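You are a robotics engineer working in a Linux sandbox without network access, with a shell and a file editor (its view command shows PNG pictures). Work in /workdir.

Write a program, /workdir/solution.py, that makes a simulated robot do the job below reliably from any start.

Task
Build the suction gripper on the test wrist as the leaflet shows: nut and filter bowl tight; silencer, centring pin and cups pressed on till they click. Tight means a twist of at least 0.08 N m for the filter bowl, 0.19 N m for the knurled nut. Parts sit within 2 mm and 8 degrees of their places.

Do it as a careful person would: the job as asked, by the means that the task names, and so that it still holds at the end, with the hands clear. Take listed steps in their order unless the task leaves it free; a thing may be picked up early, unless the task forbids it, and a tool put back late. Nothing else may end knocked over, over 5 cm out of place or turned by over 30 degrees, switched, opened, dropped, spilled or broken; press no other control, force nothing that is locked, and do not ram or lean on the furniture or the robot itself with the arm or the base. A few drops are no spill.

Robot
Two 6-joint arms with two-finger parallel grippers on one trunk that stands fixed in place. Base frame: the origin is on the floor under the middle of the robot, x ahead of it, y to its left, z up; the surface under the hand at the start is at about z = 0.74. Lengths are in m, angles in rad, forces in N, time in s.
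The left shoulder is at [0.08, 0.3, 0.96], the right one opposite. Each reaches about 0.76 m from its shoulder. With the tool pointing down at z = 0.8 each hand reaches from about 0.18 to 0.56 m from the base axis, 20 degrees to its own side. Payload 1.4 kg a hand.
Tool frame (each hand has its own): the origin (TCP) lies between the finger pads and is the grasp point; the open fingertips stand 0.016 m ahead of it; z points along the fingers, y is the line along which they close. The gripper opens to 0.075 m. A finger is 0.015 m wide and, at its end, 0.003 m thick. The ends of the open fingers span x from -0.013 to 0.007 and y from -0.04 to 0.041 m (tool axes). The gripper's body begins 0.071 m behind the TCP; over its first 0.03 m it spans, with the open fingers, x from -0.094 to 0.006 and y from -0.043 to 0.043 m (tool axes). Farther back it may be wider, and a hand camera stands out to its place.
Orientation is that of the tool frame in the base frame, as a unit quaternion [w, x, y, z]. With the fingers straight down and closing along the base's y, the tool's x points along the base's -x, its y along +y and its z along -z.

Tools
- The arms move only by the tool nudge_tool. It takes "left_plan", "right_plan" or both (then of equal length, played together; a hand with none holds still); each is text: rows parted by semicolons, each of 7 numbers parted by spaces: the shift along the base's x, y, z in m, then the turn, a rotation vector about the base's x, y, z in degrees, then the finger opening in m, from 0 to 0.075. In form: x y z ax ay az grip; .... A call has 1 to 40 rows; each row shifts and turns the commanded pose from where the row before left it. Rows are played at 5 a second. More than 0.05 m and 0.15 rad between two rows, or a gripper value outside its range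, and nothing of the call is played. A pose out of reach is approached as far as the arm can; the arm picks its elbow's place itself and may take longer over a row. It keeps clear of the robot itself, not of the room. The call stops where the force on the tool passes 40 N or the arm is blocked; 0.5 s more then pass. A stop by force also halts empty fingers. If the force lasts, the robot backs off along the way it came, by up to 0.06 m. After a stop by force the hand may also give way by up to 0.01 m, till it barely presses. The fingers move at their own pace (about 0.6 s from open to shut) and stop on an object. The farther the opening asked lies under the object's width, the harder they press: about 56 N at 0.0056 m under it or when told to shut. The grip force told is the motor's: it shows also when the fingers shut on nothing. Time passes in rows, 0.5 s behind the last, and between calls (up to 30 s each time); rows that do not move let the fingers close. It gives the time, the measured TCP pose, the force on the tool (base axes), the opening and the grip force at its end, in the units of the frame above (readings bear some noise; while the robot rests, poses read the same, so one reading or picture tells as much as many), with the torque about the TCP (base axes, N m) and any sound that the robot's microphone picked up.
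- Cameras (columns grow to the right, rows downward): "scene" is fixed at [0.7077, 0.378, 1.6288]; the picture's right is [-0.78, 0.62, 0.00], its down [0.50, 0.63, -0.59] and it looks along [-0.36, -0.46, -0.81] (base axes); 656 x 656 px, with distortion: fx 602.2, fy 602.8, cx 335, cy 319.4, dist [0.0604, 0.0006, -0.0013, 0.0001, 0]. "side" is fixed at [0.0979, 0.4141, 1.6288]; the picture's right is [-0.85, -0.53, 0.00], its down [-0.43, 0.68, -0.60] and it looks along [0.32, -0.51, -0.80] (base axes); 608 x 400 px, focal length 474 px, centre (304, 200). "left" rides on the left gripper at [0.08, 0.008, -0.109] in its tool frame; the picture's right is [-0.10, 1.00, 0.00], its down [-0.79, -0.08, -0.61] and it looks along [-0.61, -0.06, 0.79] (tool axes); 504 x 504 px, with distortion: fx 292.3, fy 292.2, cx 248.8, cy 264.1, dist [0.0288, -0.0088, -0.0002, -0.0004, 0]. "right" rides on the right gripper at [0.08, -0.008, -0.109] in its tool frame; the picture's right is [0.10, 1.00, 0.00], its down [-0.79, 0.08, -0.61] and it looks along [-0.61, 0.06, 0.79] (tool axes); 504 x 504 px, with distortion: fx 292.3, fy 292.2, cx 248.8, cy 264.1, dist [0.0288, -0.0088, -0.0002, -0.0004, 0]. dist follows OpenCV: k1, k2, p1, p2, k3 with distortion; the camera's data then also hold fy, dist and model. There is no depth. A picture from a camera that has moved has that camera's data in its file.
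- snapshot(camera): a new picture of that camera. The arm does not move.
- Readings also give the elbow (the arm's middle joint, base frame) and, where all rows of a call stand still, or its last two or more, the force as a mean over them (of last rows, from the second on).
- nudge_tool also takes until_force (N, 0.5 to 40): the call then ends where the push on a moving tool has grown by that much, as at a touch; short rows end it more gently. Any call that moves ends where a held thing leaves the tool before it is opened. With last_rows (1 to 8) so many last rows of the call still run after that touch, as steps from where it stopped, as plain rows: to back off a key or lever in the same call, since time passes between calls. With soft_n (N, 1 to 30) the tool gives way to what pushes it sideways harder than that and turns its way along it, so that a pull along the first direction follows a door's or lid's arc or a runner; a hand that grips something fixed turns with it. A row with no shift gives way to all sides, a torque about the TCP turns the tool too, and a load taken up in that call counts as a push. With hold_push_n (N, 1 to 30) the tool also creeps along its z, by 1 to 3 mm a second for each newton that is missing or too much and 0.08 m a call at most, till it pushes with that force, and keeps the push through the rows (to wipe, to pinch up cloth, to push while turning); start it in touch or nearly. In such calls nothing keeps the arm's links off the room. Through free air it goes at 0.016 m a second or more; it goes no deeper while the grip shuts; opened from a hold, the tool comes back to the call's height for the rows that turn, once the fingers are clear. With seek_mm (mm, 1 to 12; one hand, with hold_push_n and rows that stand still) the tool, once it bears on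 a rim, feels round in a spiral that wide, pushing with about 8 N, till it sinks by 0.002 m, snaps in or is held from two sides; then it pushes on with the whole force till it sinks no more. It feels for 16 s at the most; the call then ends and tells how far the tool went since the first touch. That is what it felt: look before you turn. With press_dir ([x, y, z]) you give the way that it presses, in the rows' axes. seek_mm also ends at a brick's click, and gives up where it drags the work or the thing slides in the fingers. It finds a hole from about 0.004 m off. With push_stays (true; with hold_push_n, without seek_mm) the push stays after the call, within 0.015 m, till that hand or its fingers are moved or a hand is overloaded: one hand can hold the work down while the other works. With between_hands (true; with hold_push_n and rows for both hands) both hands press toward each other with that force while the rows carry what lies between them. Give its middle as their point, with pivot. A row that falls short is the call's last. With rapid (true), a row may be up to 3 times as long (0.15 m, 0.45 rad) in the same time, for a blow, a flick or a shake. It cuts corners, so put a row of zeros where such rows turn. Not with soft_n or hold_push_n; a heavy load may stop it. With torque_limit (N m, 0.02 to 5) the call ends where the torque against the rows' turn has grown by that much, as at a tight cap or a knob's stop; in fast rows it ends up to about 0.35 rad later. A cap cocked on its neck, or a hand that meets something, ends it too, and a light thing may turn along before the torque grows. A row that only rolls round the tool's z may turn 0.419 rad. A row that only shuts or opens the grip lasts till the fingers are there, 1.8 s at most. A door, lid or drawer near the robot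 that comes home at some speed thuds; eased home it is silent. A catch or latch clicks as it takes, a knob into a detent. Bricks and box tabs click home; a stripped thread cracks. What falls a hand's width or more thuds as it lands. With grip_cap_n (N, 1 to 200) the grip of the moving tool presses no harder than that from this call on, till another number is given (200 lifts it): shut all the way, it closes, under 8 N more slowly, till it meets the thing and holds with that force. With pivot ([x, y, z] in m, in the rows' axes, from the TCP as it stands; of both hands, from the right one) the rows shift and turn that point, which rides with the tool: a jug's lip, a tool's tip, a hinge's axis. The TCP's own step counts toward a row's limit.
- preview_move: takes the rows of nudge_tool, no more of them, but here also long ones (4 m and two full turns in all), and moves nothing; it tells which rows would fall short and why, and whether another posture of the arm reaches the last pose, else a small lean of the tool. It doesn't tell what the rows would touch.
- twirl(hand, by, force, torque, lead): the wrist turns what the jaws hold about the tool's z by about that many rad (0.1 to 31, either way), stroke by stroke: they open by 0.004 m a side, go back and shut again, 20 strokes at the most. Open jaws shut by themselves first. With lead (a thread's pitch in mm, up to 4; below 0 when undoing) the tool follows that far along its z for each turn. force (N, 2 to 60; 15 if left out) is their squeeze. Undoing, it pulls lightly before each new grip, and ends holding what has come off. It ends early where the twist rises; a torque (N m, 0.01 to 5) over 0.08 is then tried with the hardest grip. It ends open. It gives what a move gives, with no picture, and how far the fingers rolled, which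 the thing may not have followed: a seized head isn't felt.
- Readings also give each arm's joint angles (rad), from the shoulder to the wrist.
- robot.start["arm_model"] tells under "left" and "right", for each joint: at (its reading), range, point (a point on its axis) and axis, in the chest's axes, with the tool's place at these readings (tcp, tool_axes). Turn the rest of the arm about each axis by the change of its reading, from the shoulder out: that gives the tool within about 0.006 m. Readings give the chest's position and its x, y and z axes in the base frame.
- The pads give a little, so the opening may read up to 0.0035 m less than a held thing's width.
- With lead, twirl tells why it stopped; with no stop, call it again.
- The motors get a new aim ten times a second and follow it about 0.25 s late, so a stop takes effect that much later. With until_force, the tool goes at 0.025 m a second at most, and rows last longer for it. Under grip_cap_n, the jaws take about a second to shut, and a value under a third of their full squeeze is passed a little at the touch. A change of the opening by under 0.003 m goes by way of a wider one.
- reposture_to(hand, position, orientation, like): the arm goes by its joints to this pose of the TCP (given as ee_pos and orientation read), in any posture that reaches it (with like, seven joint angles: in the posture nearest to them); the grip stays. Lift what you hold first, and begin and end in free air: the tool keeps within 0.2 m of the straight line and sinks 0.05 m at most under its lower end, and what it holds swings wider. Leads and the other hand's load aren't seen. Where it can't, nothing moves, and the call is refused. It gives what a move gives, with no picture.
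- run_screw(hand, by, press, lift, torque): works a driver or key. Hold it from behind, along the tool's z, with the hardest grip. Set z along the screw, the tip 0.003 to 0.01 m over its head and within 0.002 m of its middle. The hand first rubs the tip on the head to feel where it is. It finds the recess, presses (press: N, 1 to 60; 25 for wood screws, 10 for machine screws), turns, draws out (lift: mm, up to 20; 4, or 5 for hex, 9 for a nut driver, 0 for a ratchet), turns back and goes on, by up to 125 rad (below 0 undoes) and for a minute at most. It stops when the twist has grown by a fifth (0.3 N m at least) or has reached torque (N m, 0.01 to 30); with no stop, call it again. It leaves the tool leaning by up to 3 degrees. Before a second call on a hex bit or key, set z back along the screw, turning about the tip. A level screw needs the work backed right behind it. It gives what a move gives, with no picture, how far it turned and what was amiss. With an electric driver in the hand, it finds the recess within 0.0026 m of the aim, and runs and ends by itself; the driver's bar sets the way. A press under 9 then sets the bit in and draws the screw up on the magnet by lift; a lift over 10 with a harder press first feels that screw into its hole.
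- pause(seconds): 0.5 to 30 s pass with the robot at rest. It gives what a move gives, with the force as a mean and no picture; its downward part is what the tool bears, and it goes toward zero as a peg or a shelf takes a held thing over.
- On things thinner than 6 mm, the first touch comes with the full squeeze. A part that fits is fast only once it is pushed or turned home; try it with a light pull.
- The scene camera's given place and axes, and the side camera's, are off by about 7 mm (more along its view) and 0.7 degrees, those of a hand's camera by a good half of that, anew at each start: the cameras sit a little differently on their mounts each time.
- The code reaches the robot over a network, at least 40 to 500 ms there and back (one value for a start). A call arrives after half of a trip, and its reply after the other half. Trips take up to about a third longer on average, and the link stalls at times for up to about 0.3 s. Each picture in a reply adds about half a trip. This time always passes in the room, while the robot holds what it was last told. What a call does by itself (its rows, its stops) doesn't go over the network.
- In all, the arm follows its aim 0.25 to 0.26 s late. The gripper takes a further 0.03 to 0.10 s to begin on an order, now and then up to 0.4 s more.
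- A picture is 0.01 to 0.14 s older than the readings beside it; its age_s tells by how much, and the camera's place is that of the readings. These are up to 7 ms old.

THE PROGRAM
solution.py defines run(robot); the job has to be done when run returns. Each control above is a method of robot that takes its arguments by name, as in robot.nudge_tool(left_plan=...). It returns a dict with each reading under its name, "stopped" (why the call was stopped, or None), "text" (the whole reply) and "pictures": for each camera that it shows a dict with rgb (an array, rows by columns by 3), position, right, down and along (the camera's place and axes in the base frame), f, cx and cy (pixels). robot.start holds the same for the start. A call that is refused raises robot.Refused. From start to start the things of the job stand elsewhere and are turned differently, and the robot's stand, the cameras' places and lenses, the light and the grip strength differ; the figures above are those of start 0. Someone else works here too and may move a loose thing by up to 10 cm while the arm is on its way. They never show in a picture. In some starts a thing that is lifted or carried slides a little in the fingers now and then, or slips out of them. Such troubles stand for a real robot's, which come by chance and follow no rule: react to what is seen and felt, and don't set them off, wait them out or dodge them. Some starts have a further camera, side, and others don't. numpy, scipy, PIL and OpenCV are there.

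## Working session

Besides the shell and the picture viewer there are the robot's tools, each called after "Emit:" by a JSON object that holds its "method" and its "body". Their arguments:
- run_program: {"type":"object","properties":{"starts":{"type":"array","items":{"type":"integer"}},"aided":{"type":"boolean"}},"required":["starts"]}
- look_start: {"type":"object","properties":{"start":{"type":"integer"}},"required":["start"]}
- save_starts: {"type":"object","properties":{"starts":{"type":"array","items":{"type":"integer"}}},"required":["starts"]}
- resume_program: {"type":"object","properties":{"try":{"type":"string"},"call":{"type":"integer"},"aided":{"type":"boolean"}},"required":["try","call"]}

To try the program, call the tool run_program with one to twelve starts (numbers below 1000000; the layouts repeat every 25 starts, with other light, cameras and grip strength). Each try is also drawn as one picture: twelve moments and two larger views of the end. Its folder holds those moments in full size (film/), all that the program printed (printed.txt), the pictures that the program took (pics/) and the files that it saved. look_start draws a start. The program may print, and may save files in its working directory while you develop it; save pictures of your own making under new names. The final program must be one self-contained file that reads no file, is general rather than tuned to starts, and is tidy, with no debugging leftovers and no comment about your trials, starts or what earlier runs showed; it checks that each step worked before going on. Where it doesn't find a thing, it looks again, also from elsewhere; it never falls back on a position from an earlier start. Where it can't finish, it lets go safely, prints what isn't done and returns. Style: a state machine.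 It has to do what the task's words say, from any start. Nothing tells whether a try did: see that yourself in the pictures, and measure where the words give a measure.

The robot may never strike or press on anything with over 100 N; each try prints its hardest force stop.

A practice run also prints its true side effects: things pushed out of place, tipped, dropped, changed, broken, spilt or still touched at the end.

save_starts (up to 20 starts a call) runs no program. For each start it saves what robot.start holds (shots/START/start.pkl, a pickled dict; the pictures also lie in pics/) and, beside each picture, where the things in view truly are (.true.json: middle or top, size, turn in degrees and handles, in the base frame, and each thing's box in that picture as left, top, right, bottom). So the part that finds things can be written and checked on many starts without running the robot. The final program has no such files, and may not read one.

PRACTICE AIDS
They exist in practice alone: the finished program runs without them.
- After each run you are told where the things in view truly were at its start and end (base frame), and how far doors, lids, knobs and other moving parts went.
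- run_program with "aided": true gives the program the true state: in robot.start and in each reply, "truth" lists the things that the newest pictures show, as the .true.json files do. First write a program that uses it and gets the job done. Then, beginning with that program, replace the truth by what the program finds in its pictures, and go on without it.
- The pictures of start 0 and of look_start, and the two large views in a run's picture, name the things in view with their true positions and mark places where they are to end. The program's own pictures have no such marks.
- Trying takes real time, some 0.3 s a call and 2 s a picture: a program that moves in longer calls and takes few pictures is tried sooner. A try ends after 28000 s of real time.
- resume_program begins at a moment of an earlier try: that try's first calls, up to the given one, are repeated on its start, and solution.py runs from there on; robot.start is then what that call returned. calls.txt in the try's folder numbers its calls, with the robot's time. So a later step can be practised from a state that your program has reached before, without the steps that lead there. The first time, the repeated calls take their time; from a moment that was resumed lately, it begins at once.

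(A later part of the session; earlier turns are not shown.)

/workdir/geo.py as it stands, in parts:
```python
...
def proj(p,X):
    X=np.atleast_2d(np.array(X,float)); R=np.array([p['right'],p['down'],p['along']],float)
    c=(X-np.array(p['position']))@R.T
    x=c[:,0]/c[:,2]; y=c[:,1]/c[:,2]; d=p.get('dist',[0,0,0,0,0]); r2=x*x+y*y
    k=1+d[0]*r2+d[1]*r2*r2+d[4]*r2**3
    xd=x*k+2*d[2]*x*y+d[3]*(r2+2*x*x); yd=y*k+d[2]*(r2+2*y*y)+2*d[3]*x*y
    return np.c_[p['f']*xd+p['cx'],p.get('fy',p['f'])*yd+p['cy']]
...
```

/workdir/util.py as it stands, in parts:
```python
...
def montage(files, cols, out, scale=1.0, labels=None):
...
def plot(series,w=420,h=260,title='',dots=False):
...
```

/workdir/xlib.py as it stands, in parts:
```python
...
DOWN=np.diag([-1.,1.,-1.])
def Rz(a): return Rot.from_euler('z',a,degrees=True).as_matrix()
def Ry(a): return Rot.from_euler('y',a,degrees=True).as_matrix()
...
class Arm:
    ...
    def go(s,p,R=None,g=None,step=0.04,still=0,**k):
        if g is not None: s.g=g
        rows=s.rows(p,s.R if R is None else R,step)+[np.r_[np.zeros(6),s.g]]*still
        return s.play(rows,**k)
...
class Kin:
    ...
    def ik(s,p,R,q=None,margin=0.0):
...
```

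```bash
cd /workdir; python3 -c "
from xlib import *
from util import *
import glob
np.set_printoptions(precision=4,suppress=True,linewidth=150)
L=pickle.load(open(sorted(glob.glob('runs/*/log.pkl'))[-1],'rb'))
q=np.array([l['qi'] for l in L]);qr=np.array([l['q'] for l in L]);A=np.array([l['amp'] for l in L[1:]]);tag=np.array([l['tag'] for l in L[1:]]);dq=np.diff(q,axis=0)
print((q-qr).mean(0),(q-qr).std(0))
for j in range(6): print(j,np.unique(np.round(qr[:,j],3))[:20])
montage([plot([(A[tag==n,j],dq[tag==n,j]) for n in (1,2)],title=f'j{j} step vs pulse',w=600,h=400,dots=True) for j in range(6)],3,'v/p.png')
"
```

```text
[ 0.      0.0006 -0.0007  0.0003  0.     -0.0002] [0.0007 0.001  0.0017 0.0016 0.0011 0.0009]
0 [0.152 0.154 0.155 0.161 0.162 0.164 0.166 0.168 0.169 0.171 0.173 0.175 0.176 0.178 0.18  0.182 0.183 0.185 0.187 0.188]
1 [0.585 0.586 0.588 0.59  0.592 0.595 0.602 0.607 0.609 0.616 0.618 0.625 0.627 0.628 0.63  0.635 0.637 0.642 0.654 0.656]
2 [1.379 1.381 1.382 1.384 1.386 1.388 1.389 1.391 1.393 1.395 1.396 1.398 1.4   1.401 1.405 1.407 1.408 1.412 1.414 1.415]
3 [0.752 0.754 0.756 0.757 0.759 0.761 0.763 0.766 0.768 0.77  0.771 0.773 0.777 0.778 0.78  0.782 0.784 0.785 0.787 0.789]
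4 [1.576 1.578 1.58  1.581 1.583 1.585 1.588 1.59  1.592 1.593 1.595 1.597 1.599 1.6   1.604 1.606 1.607 1.609 1.611 1.613]
5 [0.005 0.007 0.009 0.01  0.012 0.014 0.016 0.017 0.019 0.021 0.023 0.026 0.028 0.03  0.031 0.038 0.04 ]
```

View /workdir/v/p.png

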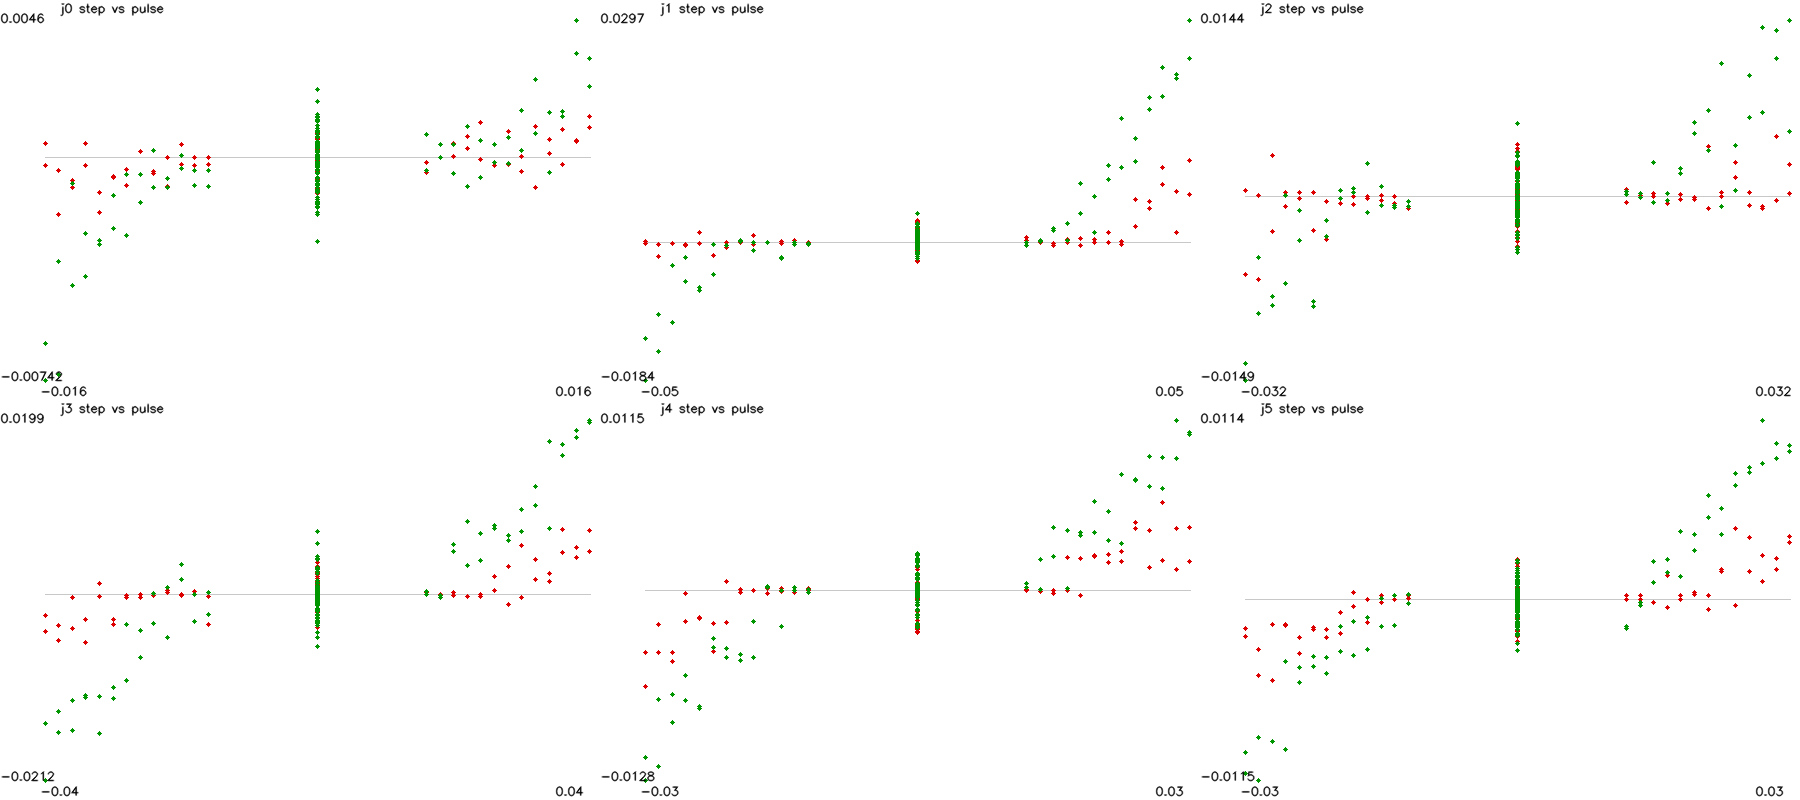

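```bash
cd /workdir
python3 - <<'E'
import json,glob,numpy as np
rs=[]
for s in range(25):
    T={}
    for f in glob.glob(f'/workdir/shots/{s}/pics/*.true.json'):
        for t in json.load(open(f))['things']: T[(t['name'],tuple(t['centre']))]=t
    o=[]
    for (n,c) in T:
        r=min(np.hypot(c[0]-.06,c[1]-.3),np.hypot(c[0]-.06,c[1]+.3)); rs.append(r)
        if r>0.6: o.append(f'{n.split()[-1]}:{r:.2f}')
    print(s,' '.join(o))
print(np.percentile(rs,[0,5,25,50,75,90,95,100]))
E
cat xlib.py > solution.py; cat >> solution.py <<'E'
def run(robot):
    rng=np.random.default_rng(0)
    A={h:Arm(robot,h) for h in ('left','right')}; K={h:Kin(robot.start,h) for h in A}
    log=[]
    def snap(h,tag):
        l=A[h].last; r=robot.snapshot(camera=h)
        log.append(dict(h=h,tag=tag,read={k:v for k,v in l.items() if k not in('pictures','truth','text')},pic=r['pictures'][h],truth=r['truth'],pc=A[h].p.copy(),Rc=A[h].R.copy()))
    def reach(h,p,R): return K[h].ik(p+0.012*np.array([1,0,0]),R,margin=0.06)[1]<1e-4
    T=robot.start['truth']; T=T['things'] if isinstance(T,dict) else T
    W=np.array([0.497,-0.34 if robot.start['right_ee_pos'][1]<-0.5 else -0.09,0])
    for h in A: A[h].go(A[h].p+[0,0,0.06])
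    for h in (('right','left') if W[1]>-0.2 else ('right',)):
        a=A[h]; sh=np.array([0.06,0.3 if h=='left' else -0.3,0]); home=sh+[0.33,0,0.97]
        a.go(home,DOWN)
        n=0
        while n<(14 if h=='right' else 6):
            p=W+[rng.uniform(-0.05,0.05),rng.uniform(-0.06,0.06),rng.uniform(0.93,0.97)]
            az=np.degrees(np.arctan2(*(p-sh)[1::-1]))
            R=Rz(az+rng.uniform(-70,70))@Ry(-rng.uniform(0,42))@DOWN
            if not reach(h,p,R): continue
            a.go(p,R,g=[0.075,0.05,0.03,0.012][n%4]); snap(h,'wrist'); n+=1
        a.go(home,DOWN,g=0.075)
    if W[1]<-0.2: pickle.dump(log,open('log.pkl','wb')); return
    seen=set()
    for t in sorted(T,key=lambda t:np.hypot(t['centre'][0]-.06,abs(t['centre'][1])-.3)):
        if t['name'] in seen: continue
        seen.add(t['name']); c=np.array(t['centre']); h='left' if c[1]>0 else 'right'
        a=A[h]; sh=np.array([0.06,0.3 if h=='left' else -0.3,0]); home=sh+[0.33,0,0.97]
        az=np.degrees(np.arctan2(*(c-sh)[1::-1]))
        first=True
        for daz,fw in ((-50,0.0),(0,0.05),(50,0.0)):
            for tilt in range(0,50,5):
                R=Rz(az+daz)@Ry(-tilt)@DOWN; p=c+Rz(az+daz)@[fw,0,0]; p[2]=0.83+0.001*tilt
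                cam=p+R@[0.08,0,-0.109]
                if min(np.hypot(*(p-W)[:2]),np.hypot(*(cam-W)[:2]))<0.13: p[2]=0.93
                if reach(h,p,R): break
            else: continue
            if first or p[2]>0.9 or a.p[2]>0.9: a.go(np.r_[a.p[:2],max(0.93,a.p[2])]-0.03*(a.p-sh)*[1,1,0]); a.go(np.r_[(p-0.06*(p-sh))[:2],0.94],R)
            first=False
            a.go(p,R); snap(h,t['name'])
        a.go(np.r_[(a.p-0.06*(a.p-sh))[:2],0.94]); a.go(home,DOWN)
    pickle.dump(log,open('log.pkl','wb'))
E
```

```text
0 nut:0.64
1 cartridge:0.60 stem:0.60
2 
3 coupling:0.62 cup:0.66
4 cup:0.60
5 
6 stem:0.61
7 element:0.63 stem:0.62
8 
9 
10 
11 stem:0.60
12 
13 cartridge:0.60 element:0.60 pin:0.62
14 stem:0.61
15 
16 
17 
18 stem:0.62 bowl:0.61 cup:0.60
19 cup:0.61
20 
21 
22 stem:0.62
23 plate:0.63 bowl:0.62
24 cup:0.63
[0.16907099 0.23708295 0.32131328 0.39770892 0.51909059 0.57743372
 0.60090494 0.65858788]
```

Emit:
{"method": "run_program", "body": {"starts": [0,1], "aided": true}}

```text
start 0: the program ran to its end; ended at 227 s after 176 calls; force stops 0; side effects: none; picture: runs/008_start0/film.png
truly, at the start (base frame, m): coupling middle [0.359, -0.104, 0.749], turned -17.0 degrees; ejector body middle [0.483, 0.121, 0.762], turned 28.0 degrees; nozzle cartridge middle [0.62, -0.254, 0.755], turned 34.0 degrees; filter element middle [0.607, -0.194, 0.75], turned 73.0 degrees; manifold middle [0.322, 0.158, 0.746], turned -104.0 degrees; keeper plate middle [0.317, 0.039, 0.744], turned 16.0 degrees; cup stem middle [0.446, -0.23, 0.762], turned 52.0 degrees; cup stem middle [0.269, -0.188, 0.762], turned -63.0 degrees; cup stem middle [0.375, -0.309, 0.762], turned -76.0 degrees; cup stem middle [0.598, -0.359, 0.762],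 turned -78.0 degrees; silencer middle [0.394, 0.022, 0.754], turned -41.0 degrees; filter bowl middle [0.529, 0.015, 0.757], turned -60.0 degrees; knurled nut middle [0.629, 0.018, 0.751], turned -9.0 degrees; centring pin middle [0.432, -0.371, 0.752], turned 14.0 degrees; suction cup middle [0.305, -0.399, 0.751], turned -151.0 degrees; suction cup middle [0.589, -0.075, 0.751], turned -111.0 degrees
truly, at the end (base frame, m): coupling middle [0.359, -0.104, 0.749], turned -17.0 degrees; ejector body middle [0.483, 0.121, 0.762], turned 28.0 degrees; nozzle cartridge middle [0.62, -0.254, 0.755], turned 34.0 degrees; filter element middle [0.607, -0.194, 0.75], turned 73.0 degrees; manifold middle [0.322, 0.158, 0.746], turned -104.0 degrees; keeper plate middle [0.317, 0.039, 0.744], turned 16.0 degrees; cup stem middle [0.446, -0.23, 0.762], turned 52.0 degrees; cup stem middle [0.269, -0.188, 0.762], turned -63.0 degrees; cup stem middle [0.375, -0.309, 0.762], turned -76.0 degrees; cup stem middle [0.598, -0.359, 0.762], turned -78.0 degrees; silencer middle [0.394, 0.022, 0.754], turned -41.0 degrees; filter bowl middle [0.529, 0.015, 0.757], turned -60.0 degrees; knurled nut middle [0.629, 0.018, 0.751], turned -9.0 degrees; centring pin middle [0.432, -0.371, 0.752], turned 14.0 degrees; suction cup middle [0.305, -0.399, 0.751], turned -151.0 degrees; suction cup middle [0.589, -0.075, 0.751], turned -111.0 degrees

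start 1: the program ran to its end; ended at 39 s after 32 calls; force stops 0; side effects: none; picture: runs/008_start1/film.png
truly, at the start (base frame, m): coupling middle [0.312, -0.195, 0.749], turned 180.0 degrees; ejector body middle [0.54, -0.04, 0.762], turned 9.0 degrees; nozzle cartridge middle [0.623, -0.51, 0.755], turned 47.0 degrees; filter element middle [0.375, -0.264, 0.75], turned 100.0 degrees; manifold middle [0.378, 0.006, 0.746], turned -112.0 degrees; keeper plate middle [0.556, -0.15, 0.744], turned -70.0 degrees; cup stem middle [0.589, -0.324, 0.762], turned -99.0 degrees; cup stem middle [0.269, -0.333, 0.762], turned -139.0 degrees; cup stem middle [0.604, -0.563, 0.762], turned -57.0 degrees; cup stem middle [0.559, -0.366, 0.747], turned 142.0 degrees; silencer middle [0.28, -0.404, 0.754], turned 102.0 degrees; filter bowl middle [0.283, -0.539, 0.757], turned 123.0 degrees; knurled nut middle [0.458, -0.2, 0.751], turned -171.0 degrees; centring pin middle [0.434, -0.548, 0.752], turned -23.0 degrees; suction cup middle [0.4, -0.22, 0.751], turned -5.0 degrees; suction cup middle [0.441, -0.489, 0.751], turned -76.0 degrees
truly, at the end (base frame, m): coupling middle [0.312, -0.195, 0.749], turned 180.0 degrees; ejector body middle [0.54, -0.04, 0.762], turned 9.0 degrees; nozzle cartridge middle [0.623, -0.51, 0.755], turned 47.0 degrees; filter element middle [0.375, -0.264, 0.75], turned 100.0 degrees; manifold middle [0.378, 0.006, 0.746], turned -112.0 degrees; keeper plate middle [0.556, -0.15, 0.744], turned -70.0 degrees; cup stem middle [0.589, -0.324, 0.762], turned -99.0 degrees; cup stem middle [0.269, -0.333, 0.762], turned -139.0 degrees; cup stem middle [0.604, -0.563, 0.762], turned -57.0 degrees; cup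 stem middle [0.559, -0.366, 0.747], turned 142.0 degrees; silencer middle [0.28, -0.404, 0.754], turned 102.0 degrees; filter bowl middle [0.283, -0.539, 0.757], turned 123.0 degrees; knurled nut middle [0.458, -0.2, 0.751], turned -171.0 degrees; centring pin middle [0.434, -0.548, 0.752], turned -23.0 degrees; suction cup middle [0.4, -0.22, 0.751], turned -5.0 degrees; suction cup middle [0.441, -0.489, 0.751], turned -76.0 degrees
```

```bash
cd /workdir; python3 -c "
from xlib import *
from util import *
L=pickle.load(open('runs/008_start1/log.pkl','rb'))
montage([l['pic']['rgb'][...,::-1] for l in L[:8]],4,'v/p.png')
print(L[3]['truth'])
" | cut -c1-600
```

```text
[{'name': 'coupling', 'centre': [0.312, -0.195, 0.749], 'size': [0.056, 0.056, 0.019], 'yaw': 180.0, 'tilt': 0, 'foot_top_z': [0.74, 0.759]}, {'name': 'ejector body', 'centre': [0.54, -0.04, 0.762], 'size': [0.144, 0.036, 0.044], 'yaw': 9.0, 'tilt': 0, 'foot_top_z': [0.74, 0.784]}, {'name': 'nozzle cartridge', 'centre': [0.623, -0.51, 0.755], 'size': [0.012, 0.012, 0.03], 'yaw': 47.0, 'tilt': 0, 'foot_top_z': [0.74, 0.77]}, {'name': 'filter element', 'centre': [0.375, -0.264, 0.75], 'size': [0.015, 0.015, 0.02], 'yaw': 100.0, 'tilt': 0, 'foot_top_z': [0.74, 0.76]}, {'name': 'manifold', 'centre
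```

View /workdir/v/p.png

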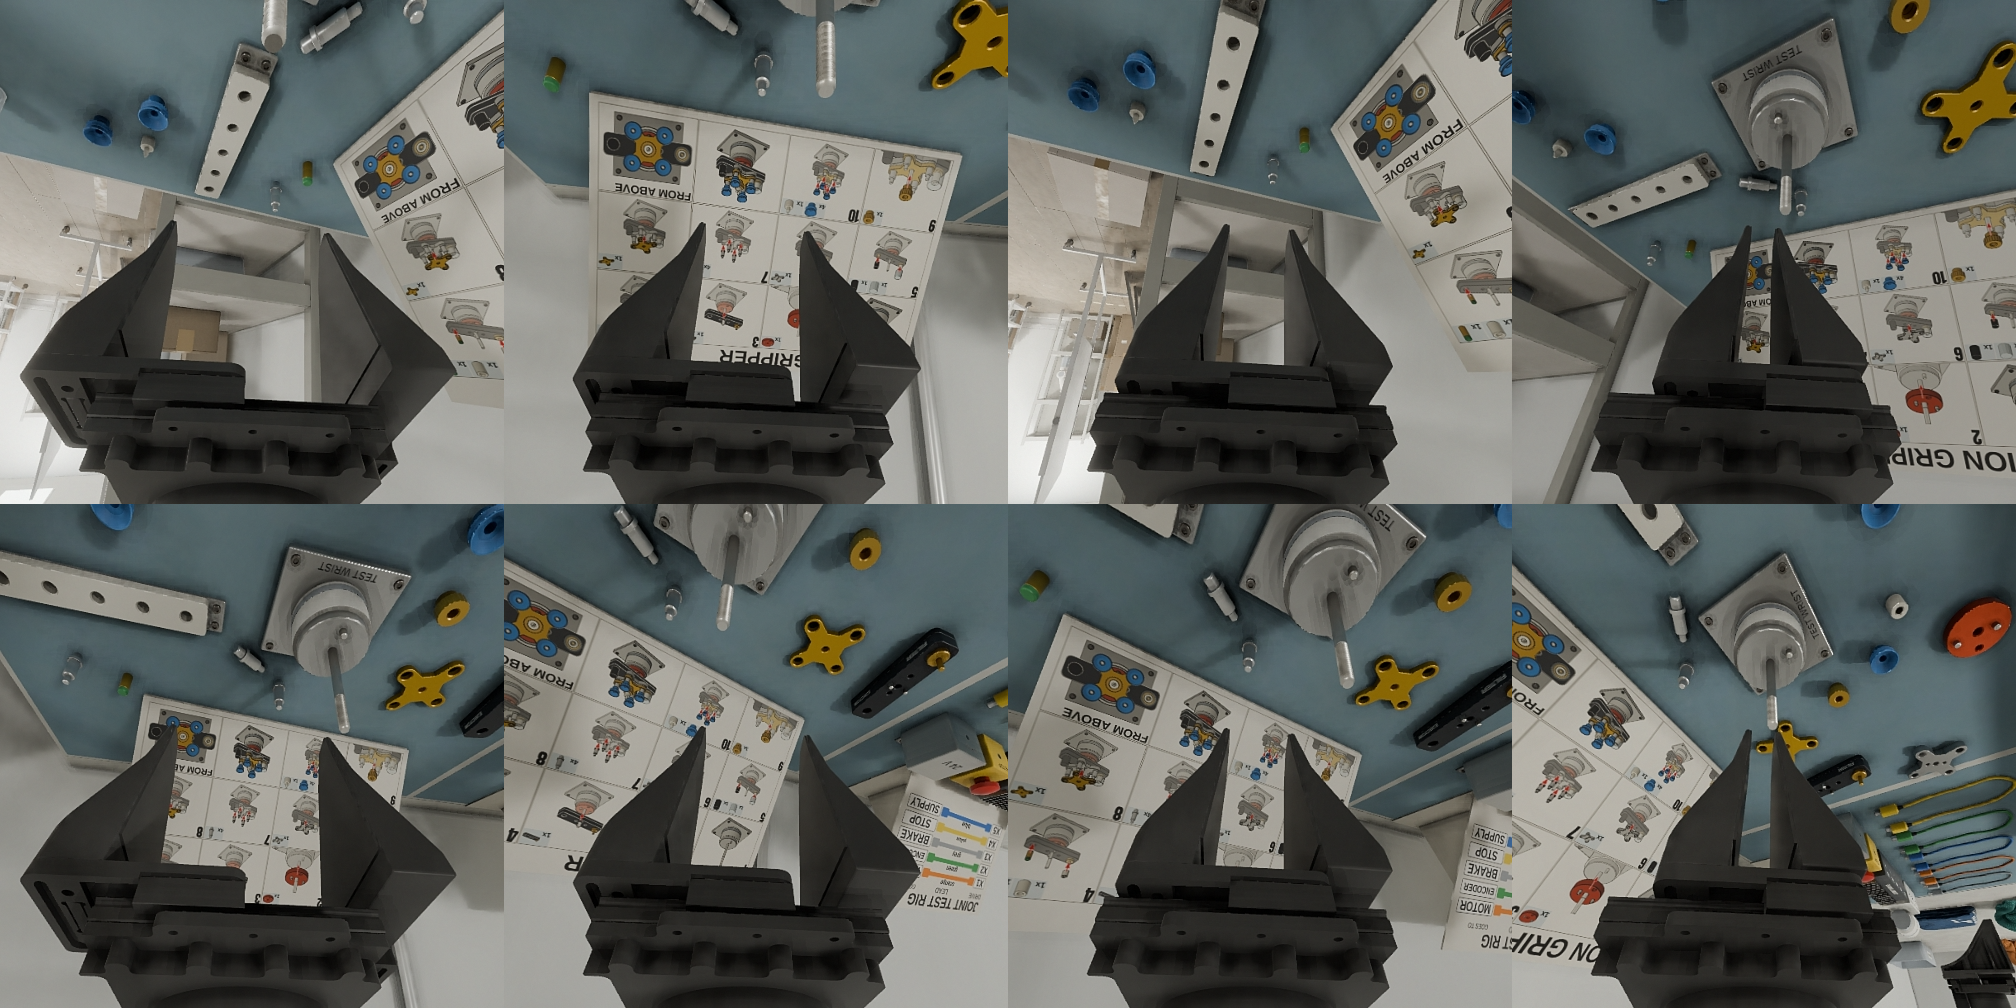

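```bash
cd /workdir; python3 -c "
from xlib import *
from util import *
from geo import *
L=pickle.load(open('runs/008_start0/log.pkl','rb'))
T0=json.load(open('shots/0/pics/000_scene.true.json'))['things']
big=[];small=[];lb=[];ls=[]
for i,l in enumerate(L):
    if l['tag']=='wrist': continue
    c=min([t for t in T0 if t['name']==l['tag']],key=lambda t:np.hypot(t['centre'][0]-.06,abs(t['centre'][1])-.3))
    u,v=proj(l['pic'],c['centre'])[0]
    B=c['size'][0]>0.05; w=130 if B else 55
    im=cv2.getRectSubPix(l['pic']['rgb'][...,::-1].copy(),(2*w,2*w),(float(round(u))+.5,float(round(v))+.5))[::-1,::-1]
    (big if B else small).append(im); (lb if B else ls).append(i)
montage(big,4,'v/p.png',scale=1.8,labels=lb);montage(small,6,'v/q.png',scale=3,labels=ls)
"
```

```text
(no output)
```

View /workdir/v/p.png

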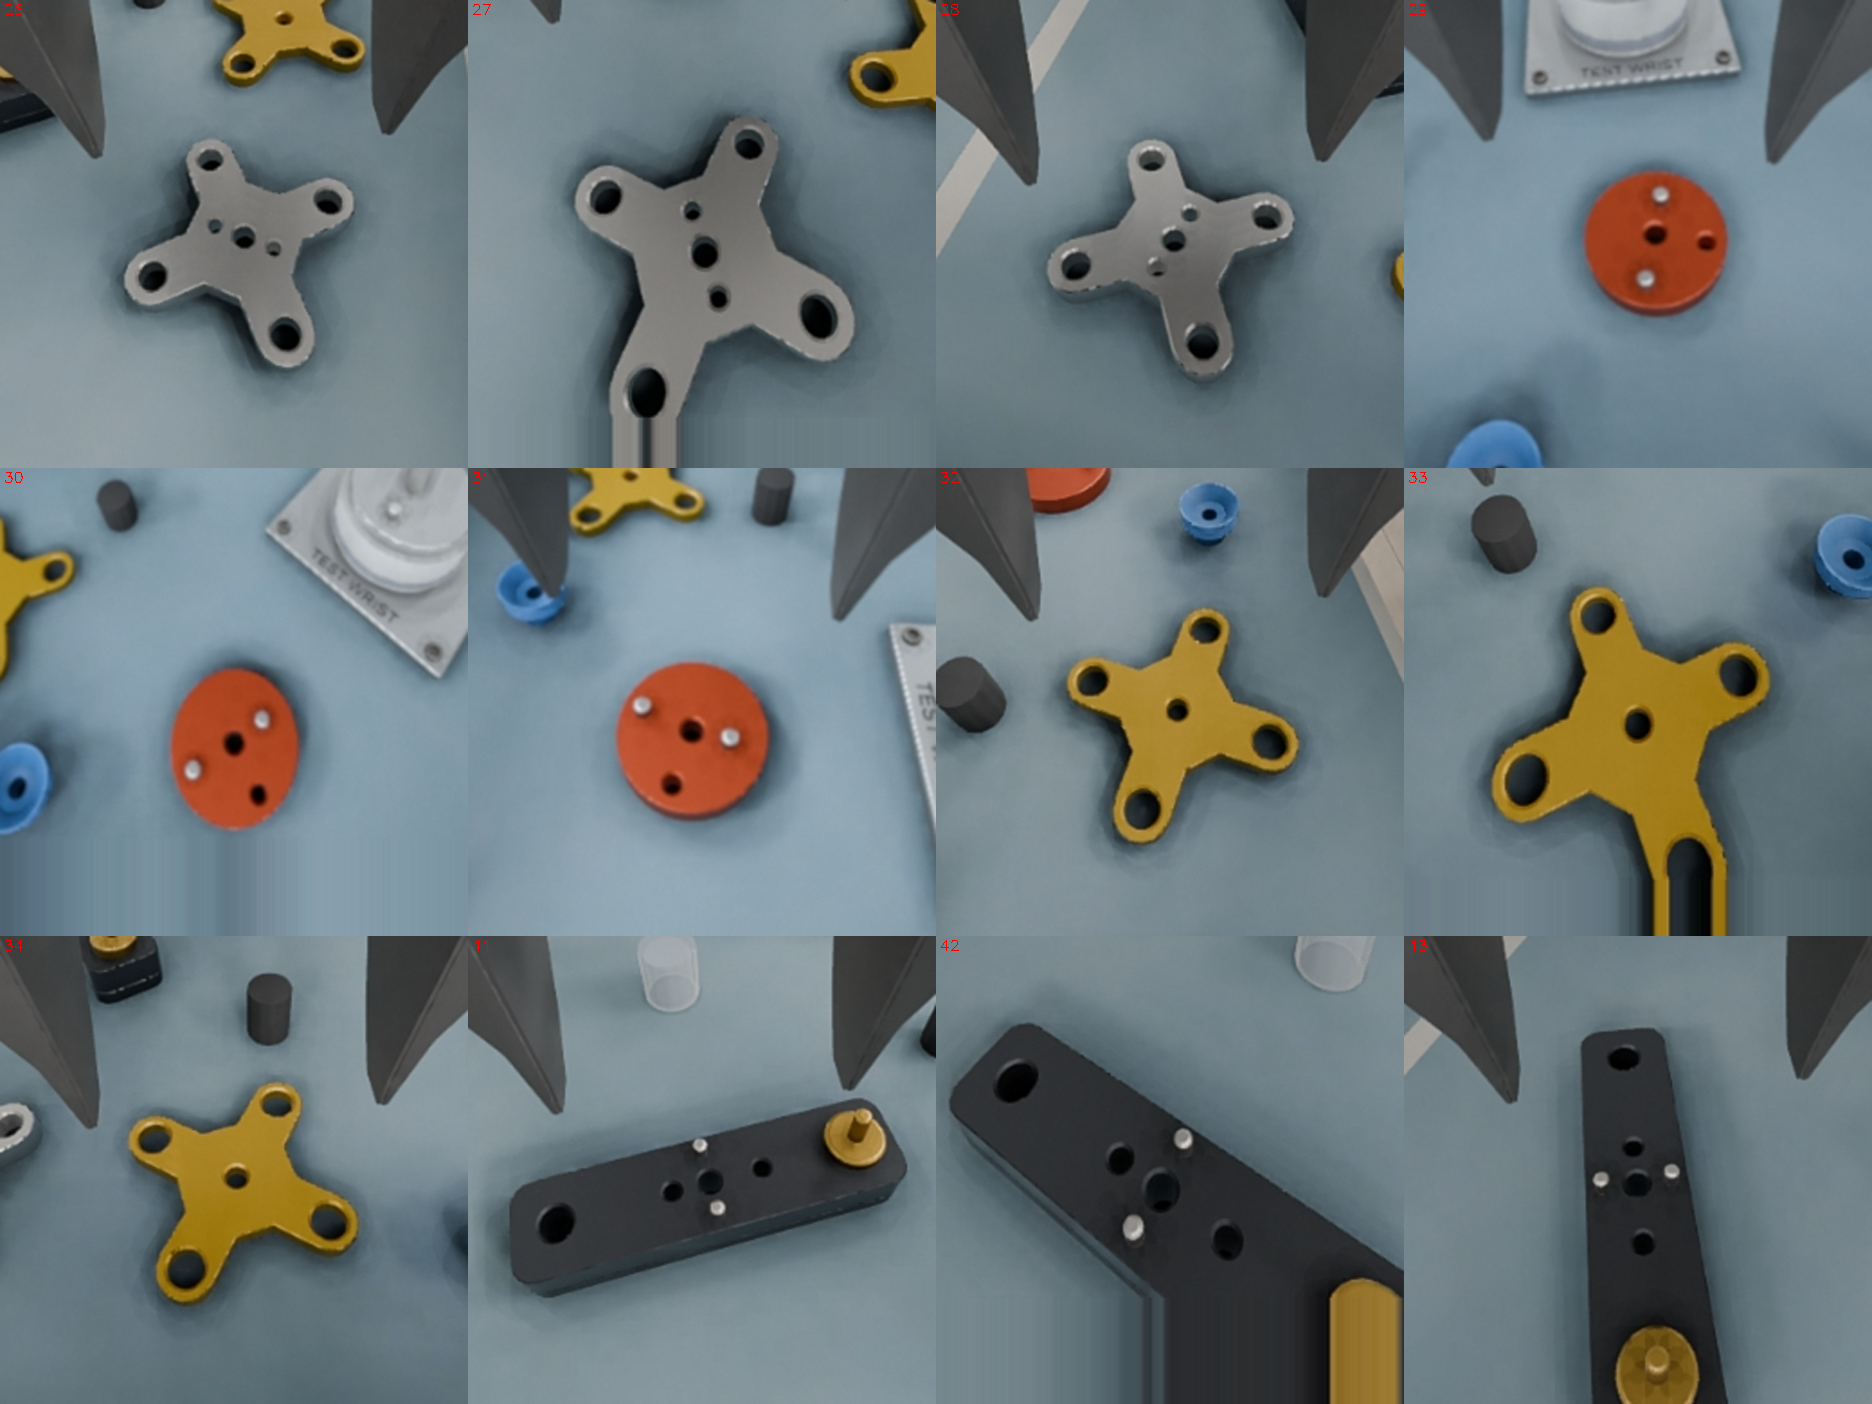

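View /workdir/v/q.png

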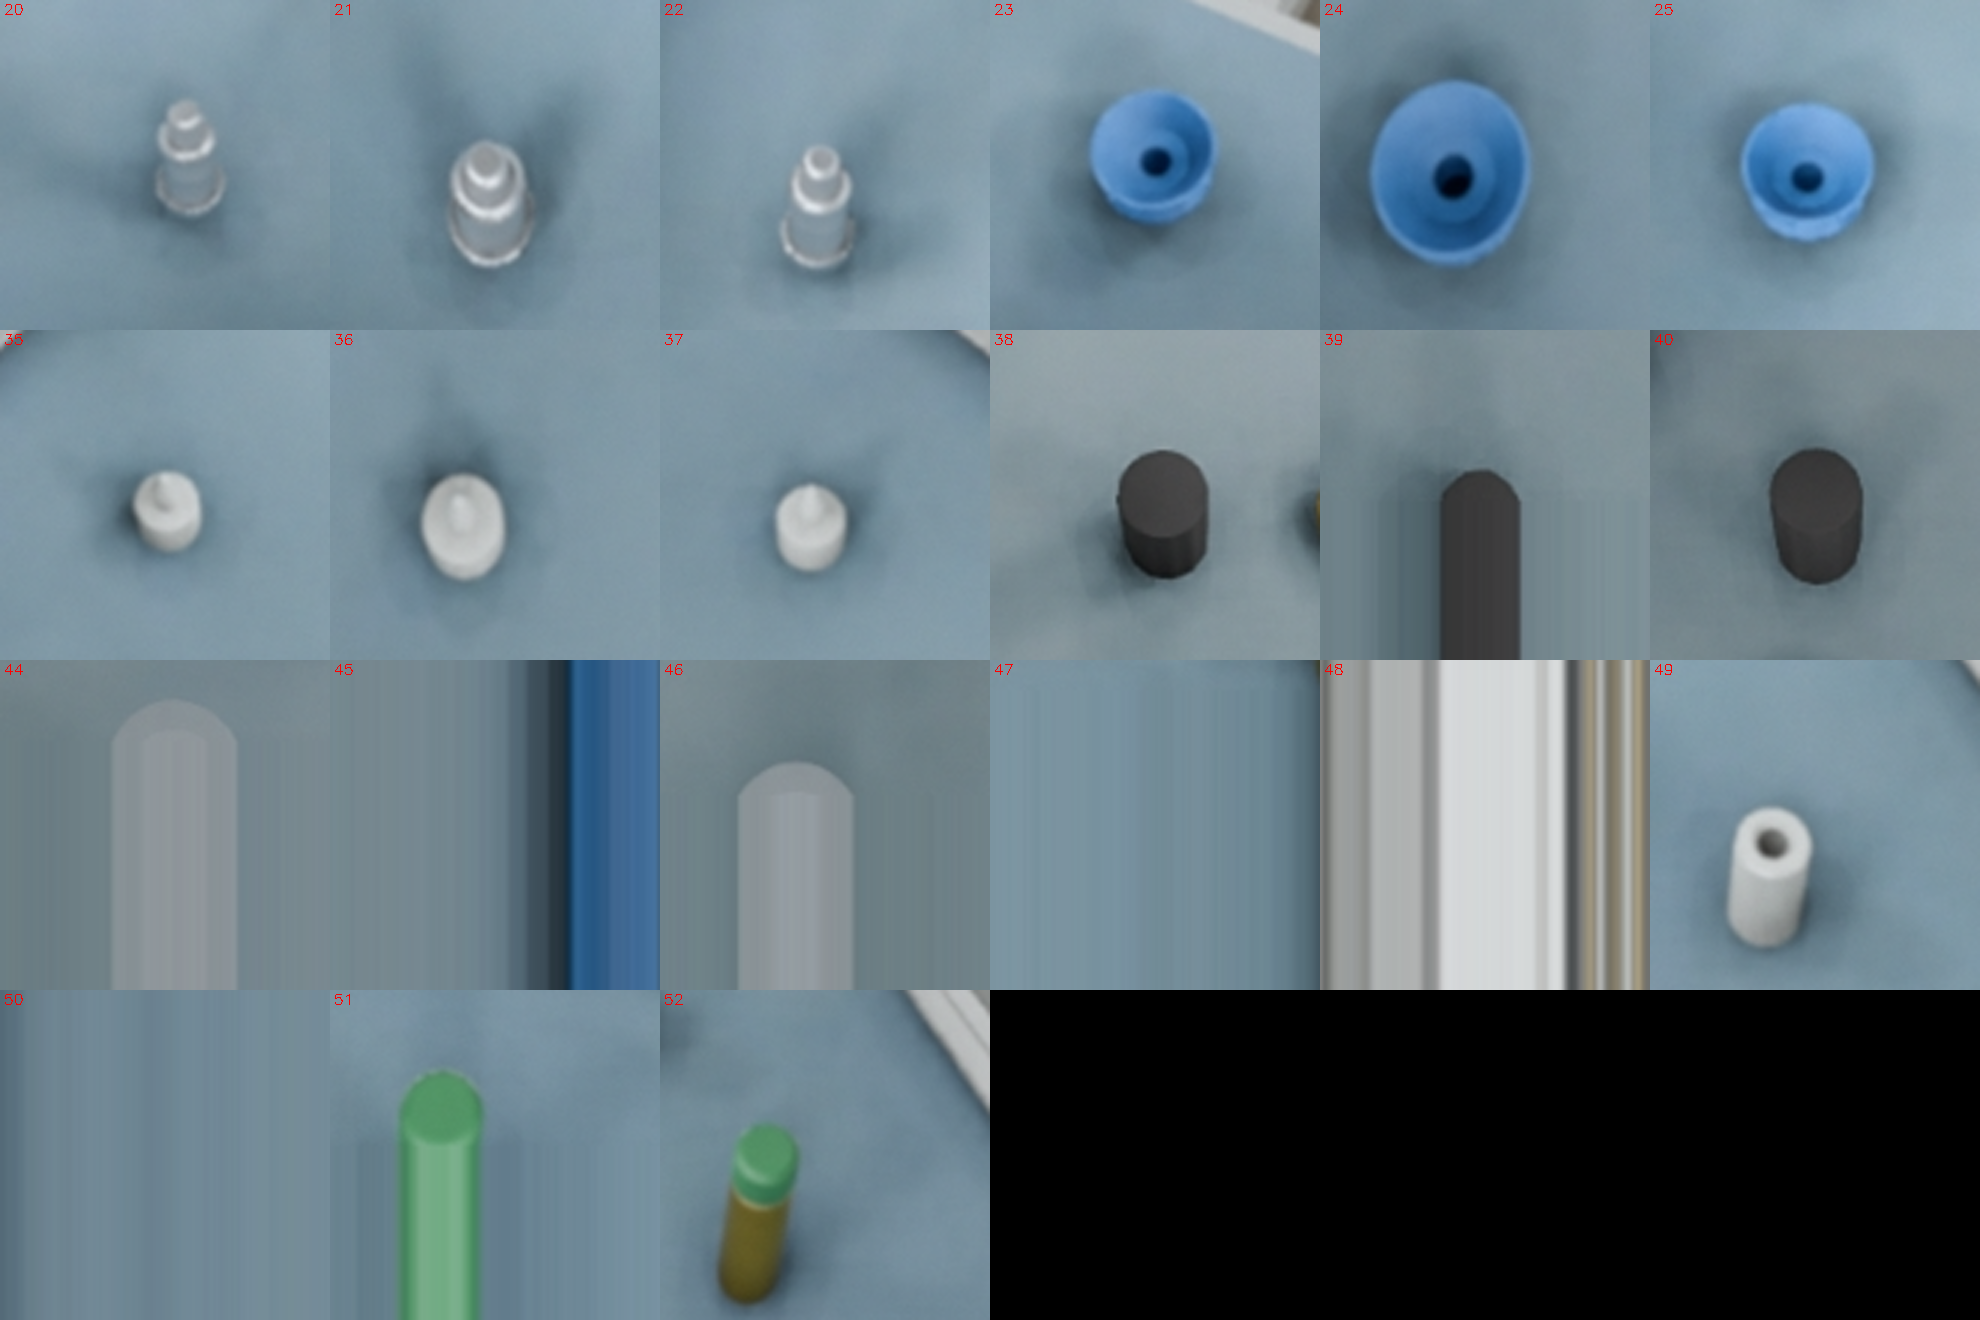

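```bash
cd /workdir
python3 -c "
from xlib import *
from util import *
L=pickle.load(open('runs/008_start1/log.pkl','rb'))
a=L[4]['pic']['rgb'][20:250,240:430][::-1,::-1,::-1]; b=L[6]['pic']['rgb'][0:200,220:430][::-1,::-1,::-1]; c=L[0]['pic']['rgb'][0:200,180:380][::-1,::-1,::-1]
montage([a,b,c],3,'v/p.png',scale=3)
"
```

```text
(no output)
```

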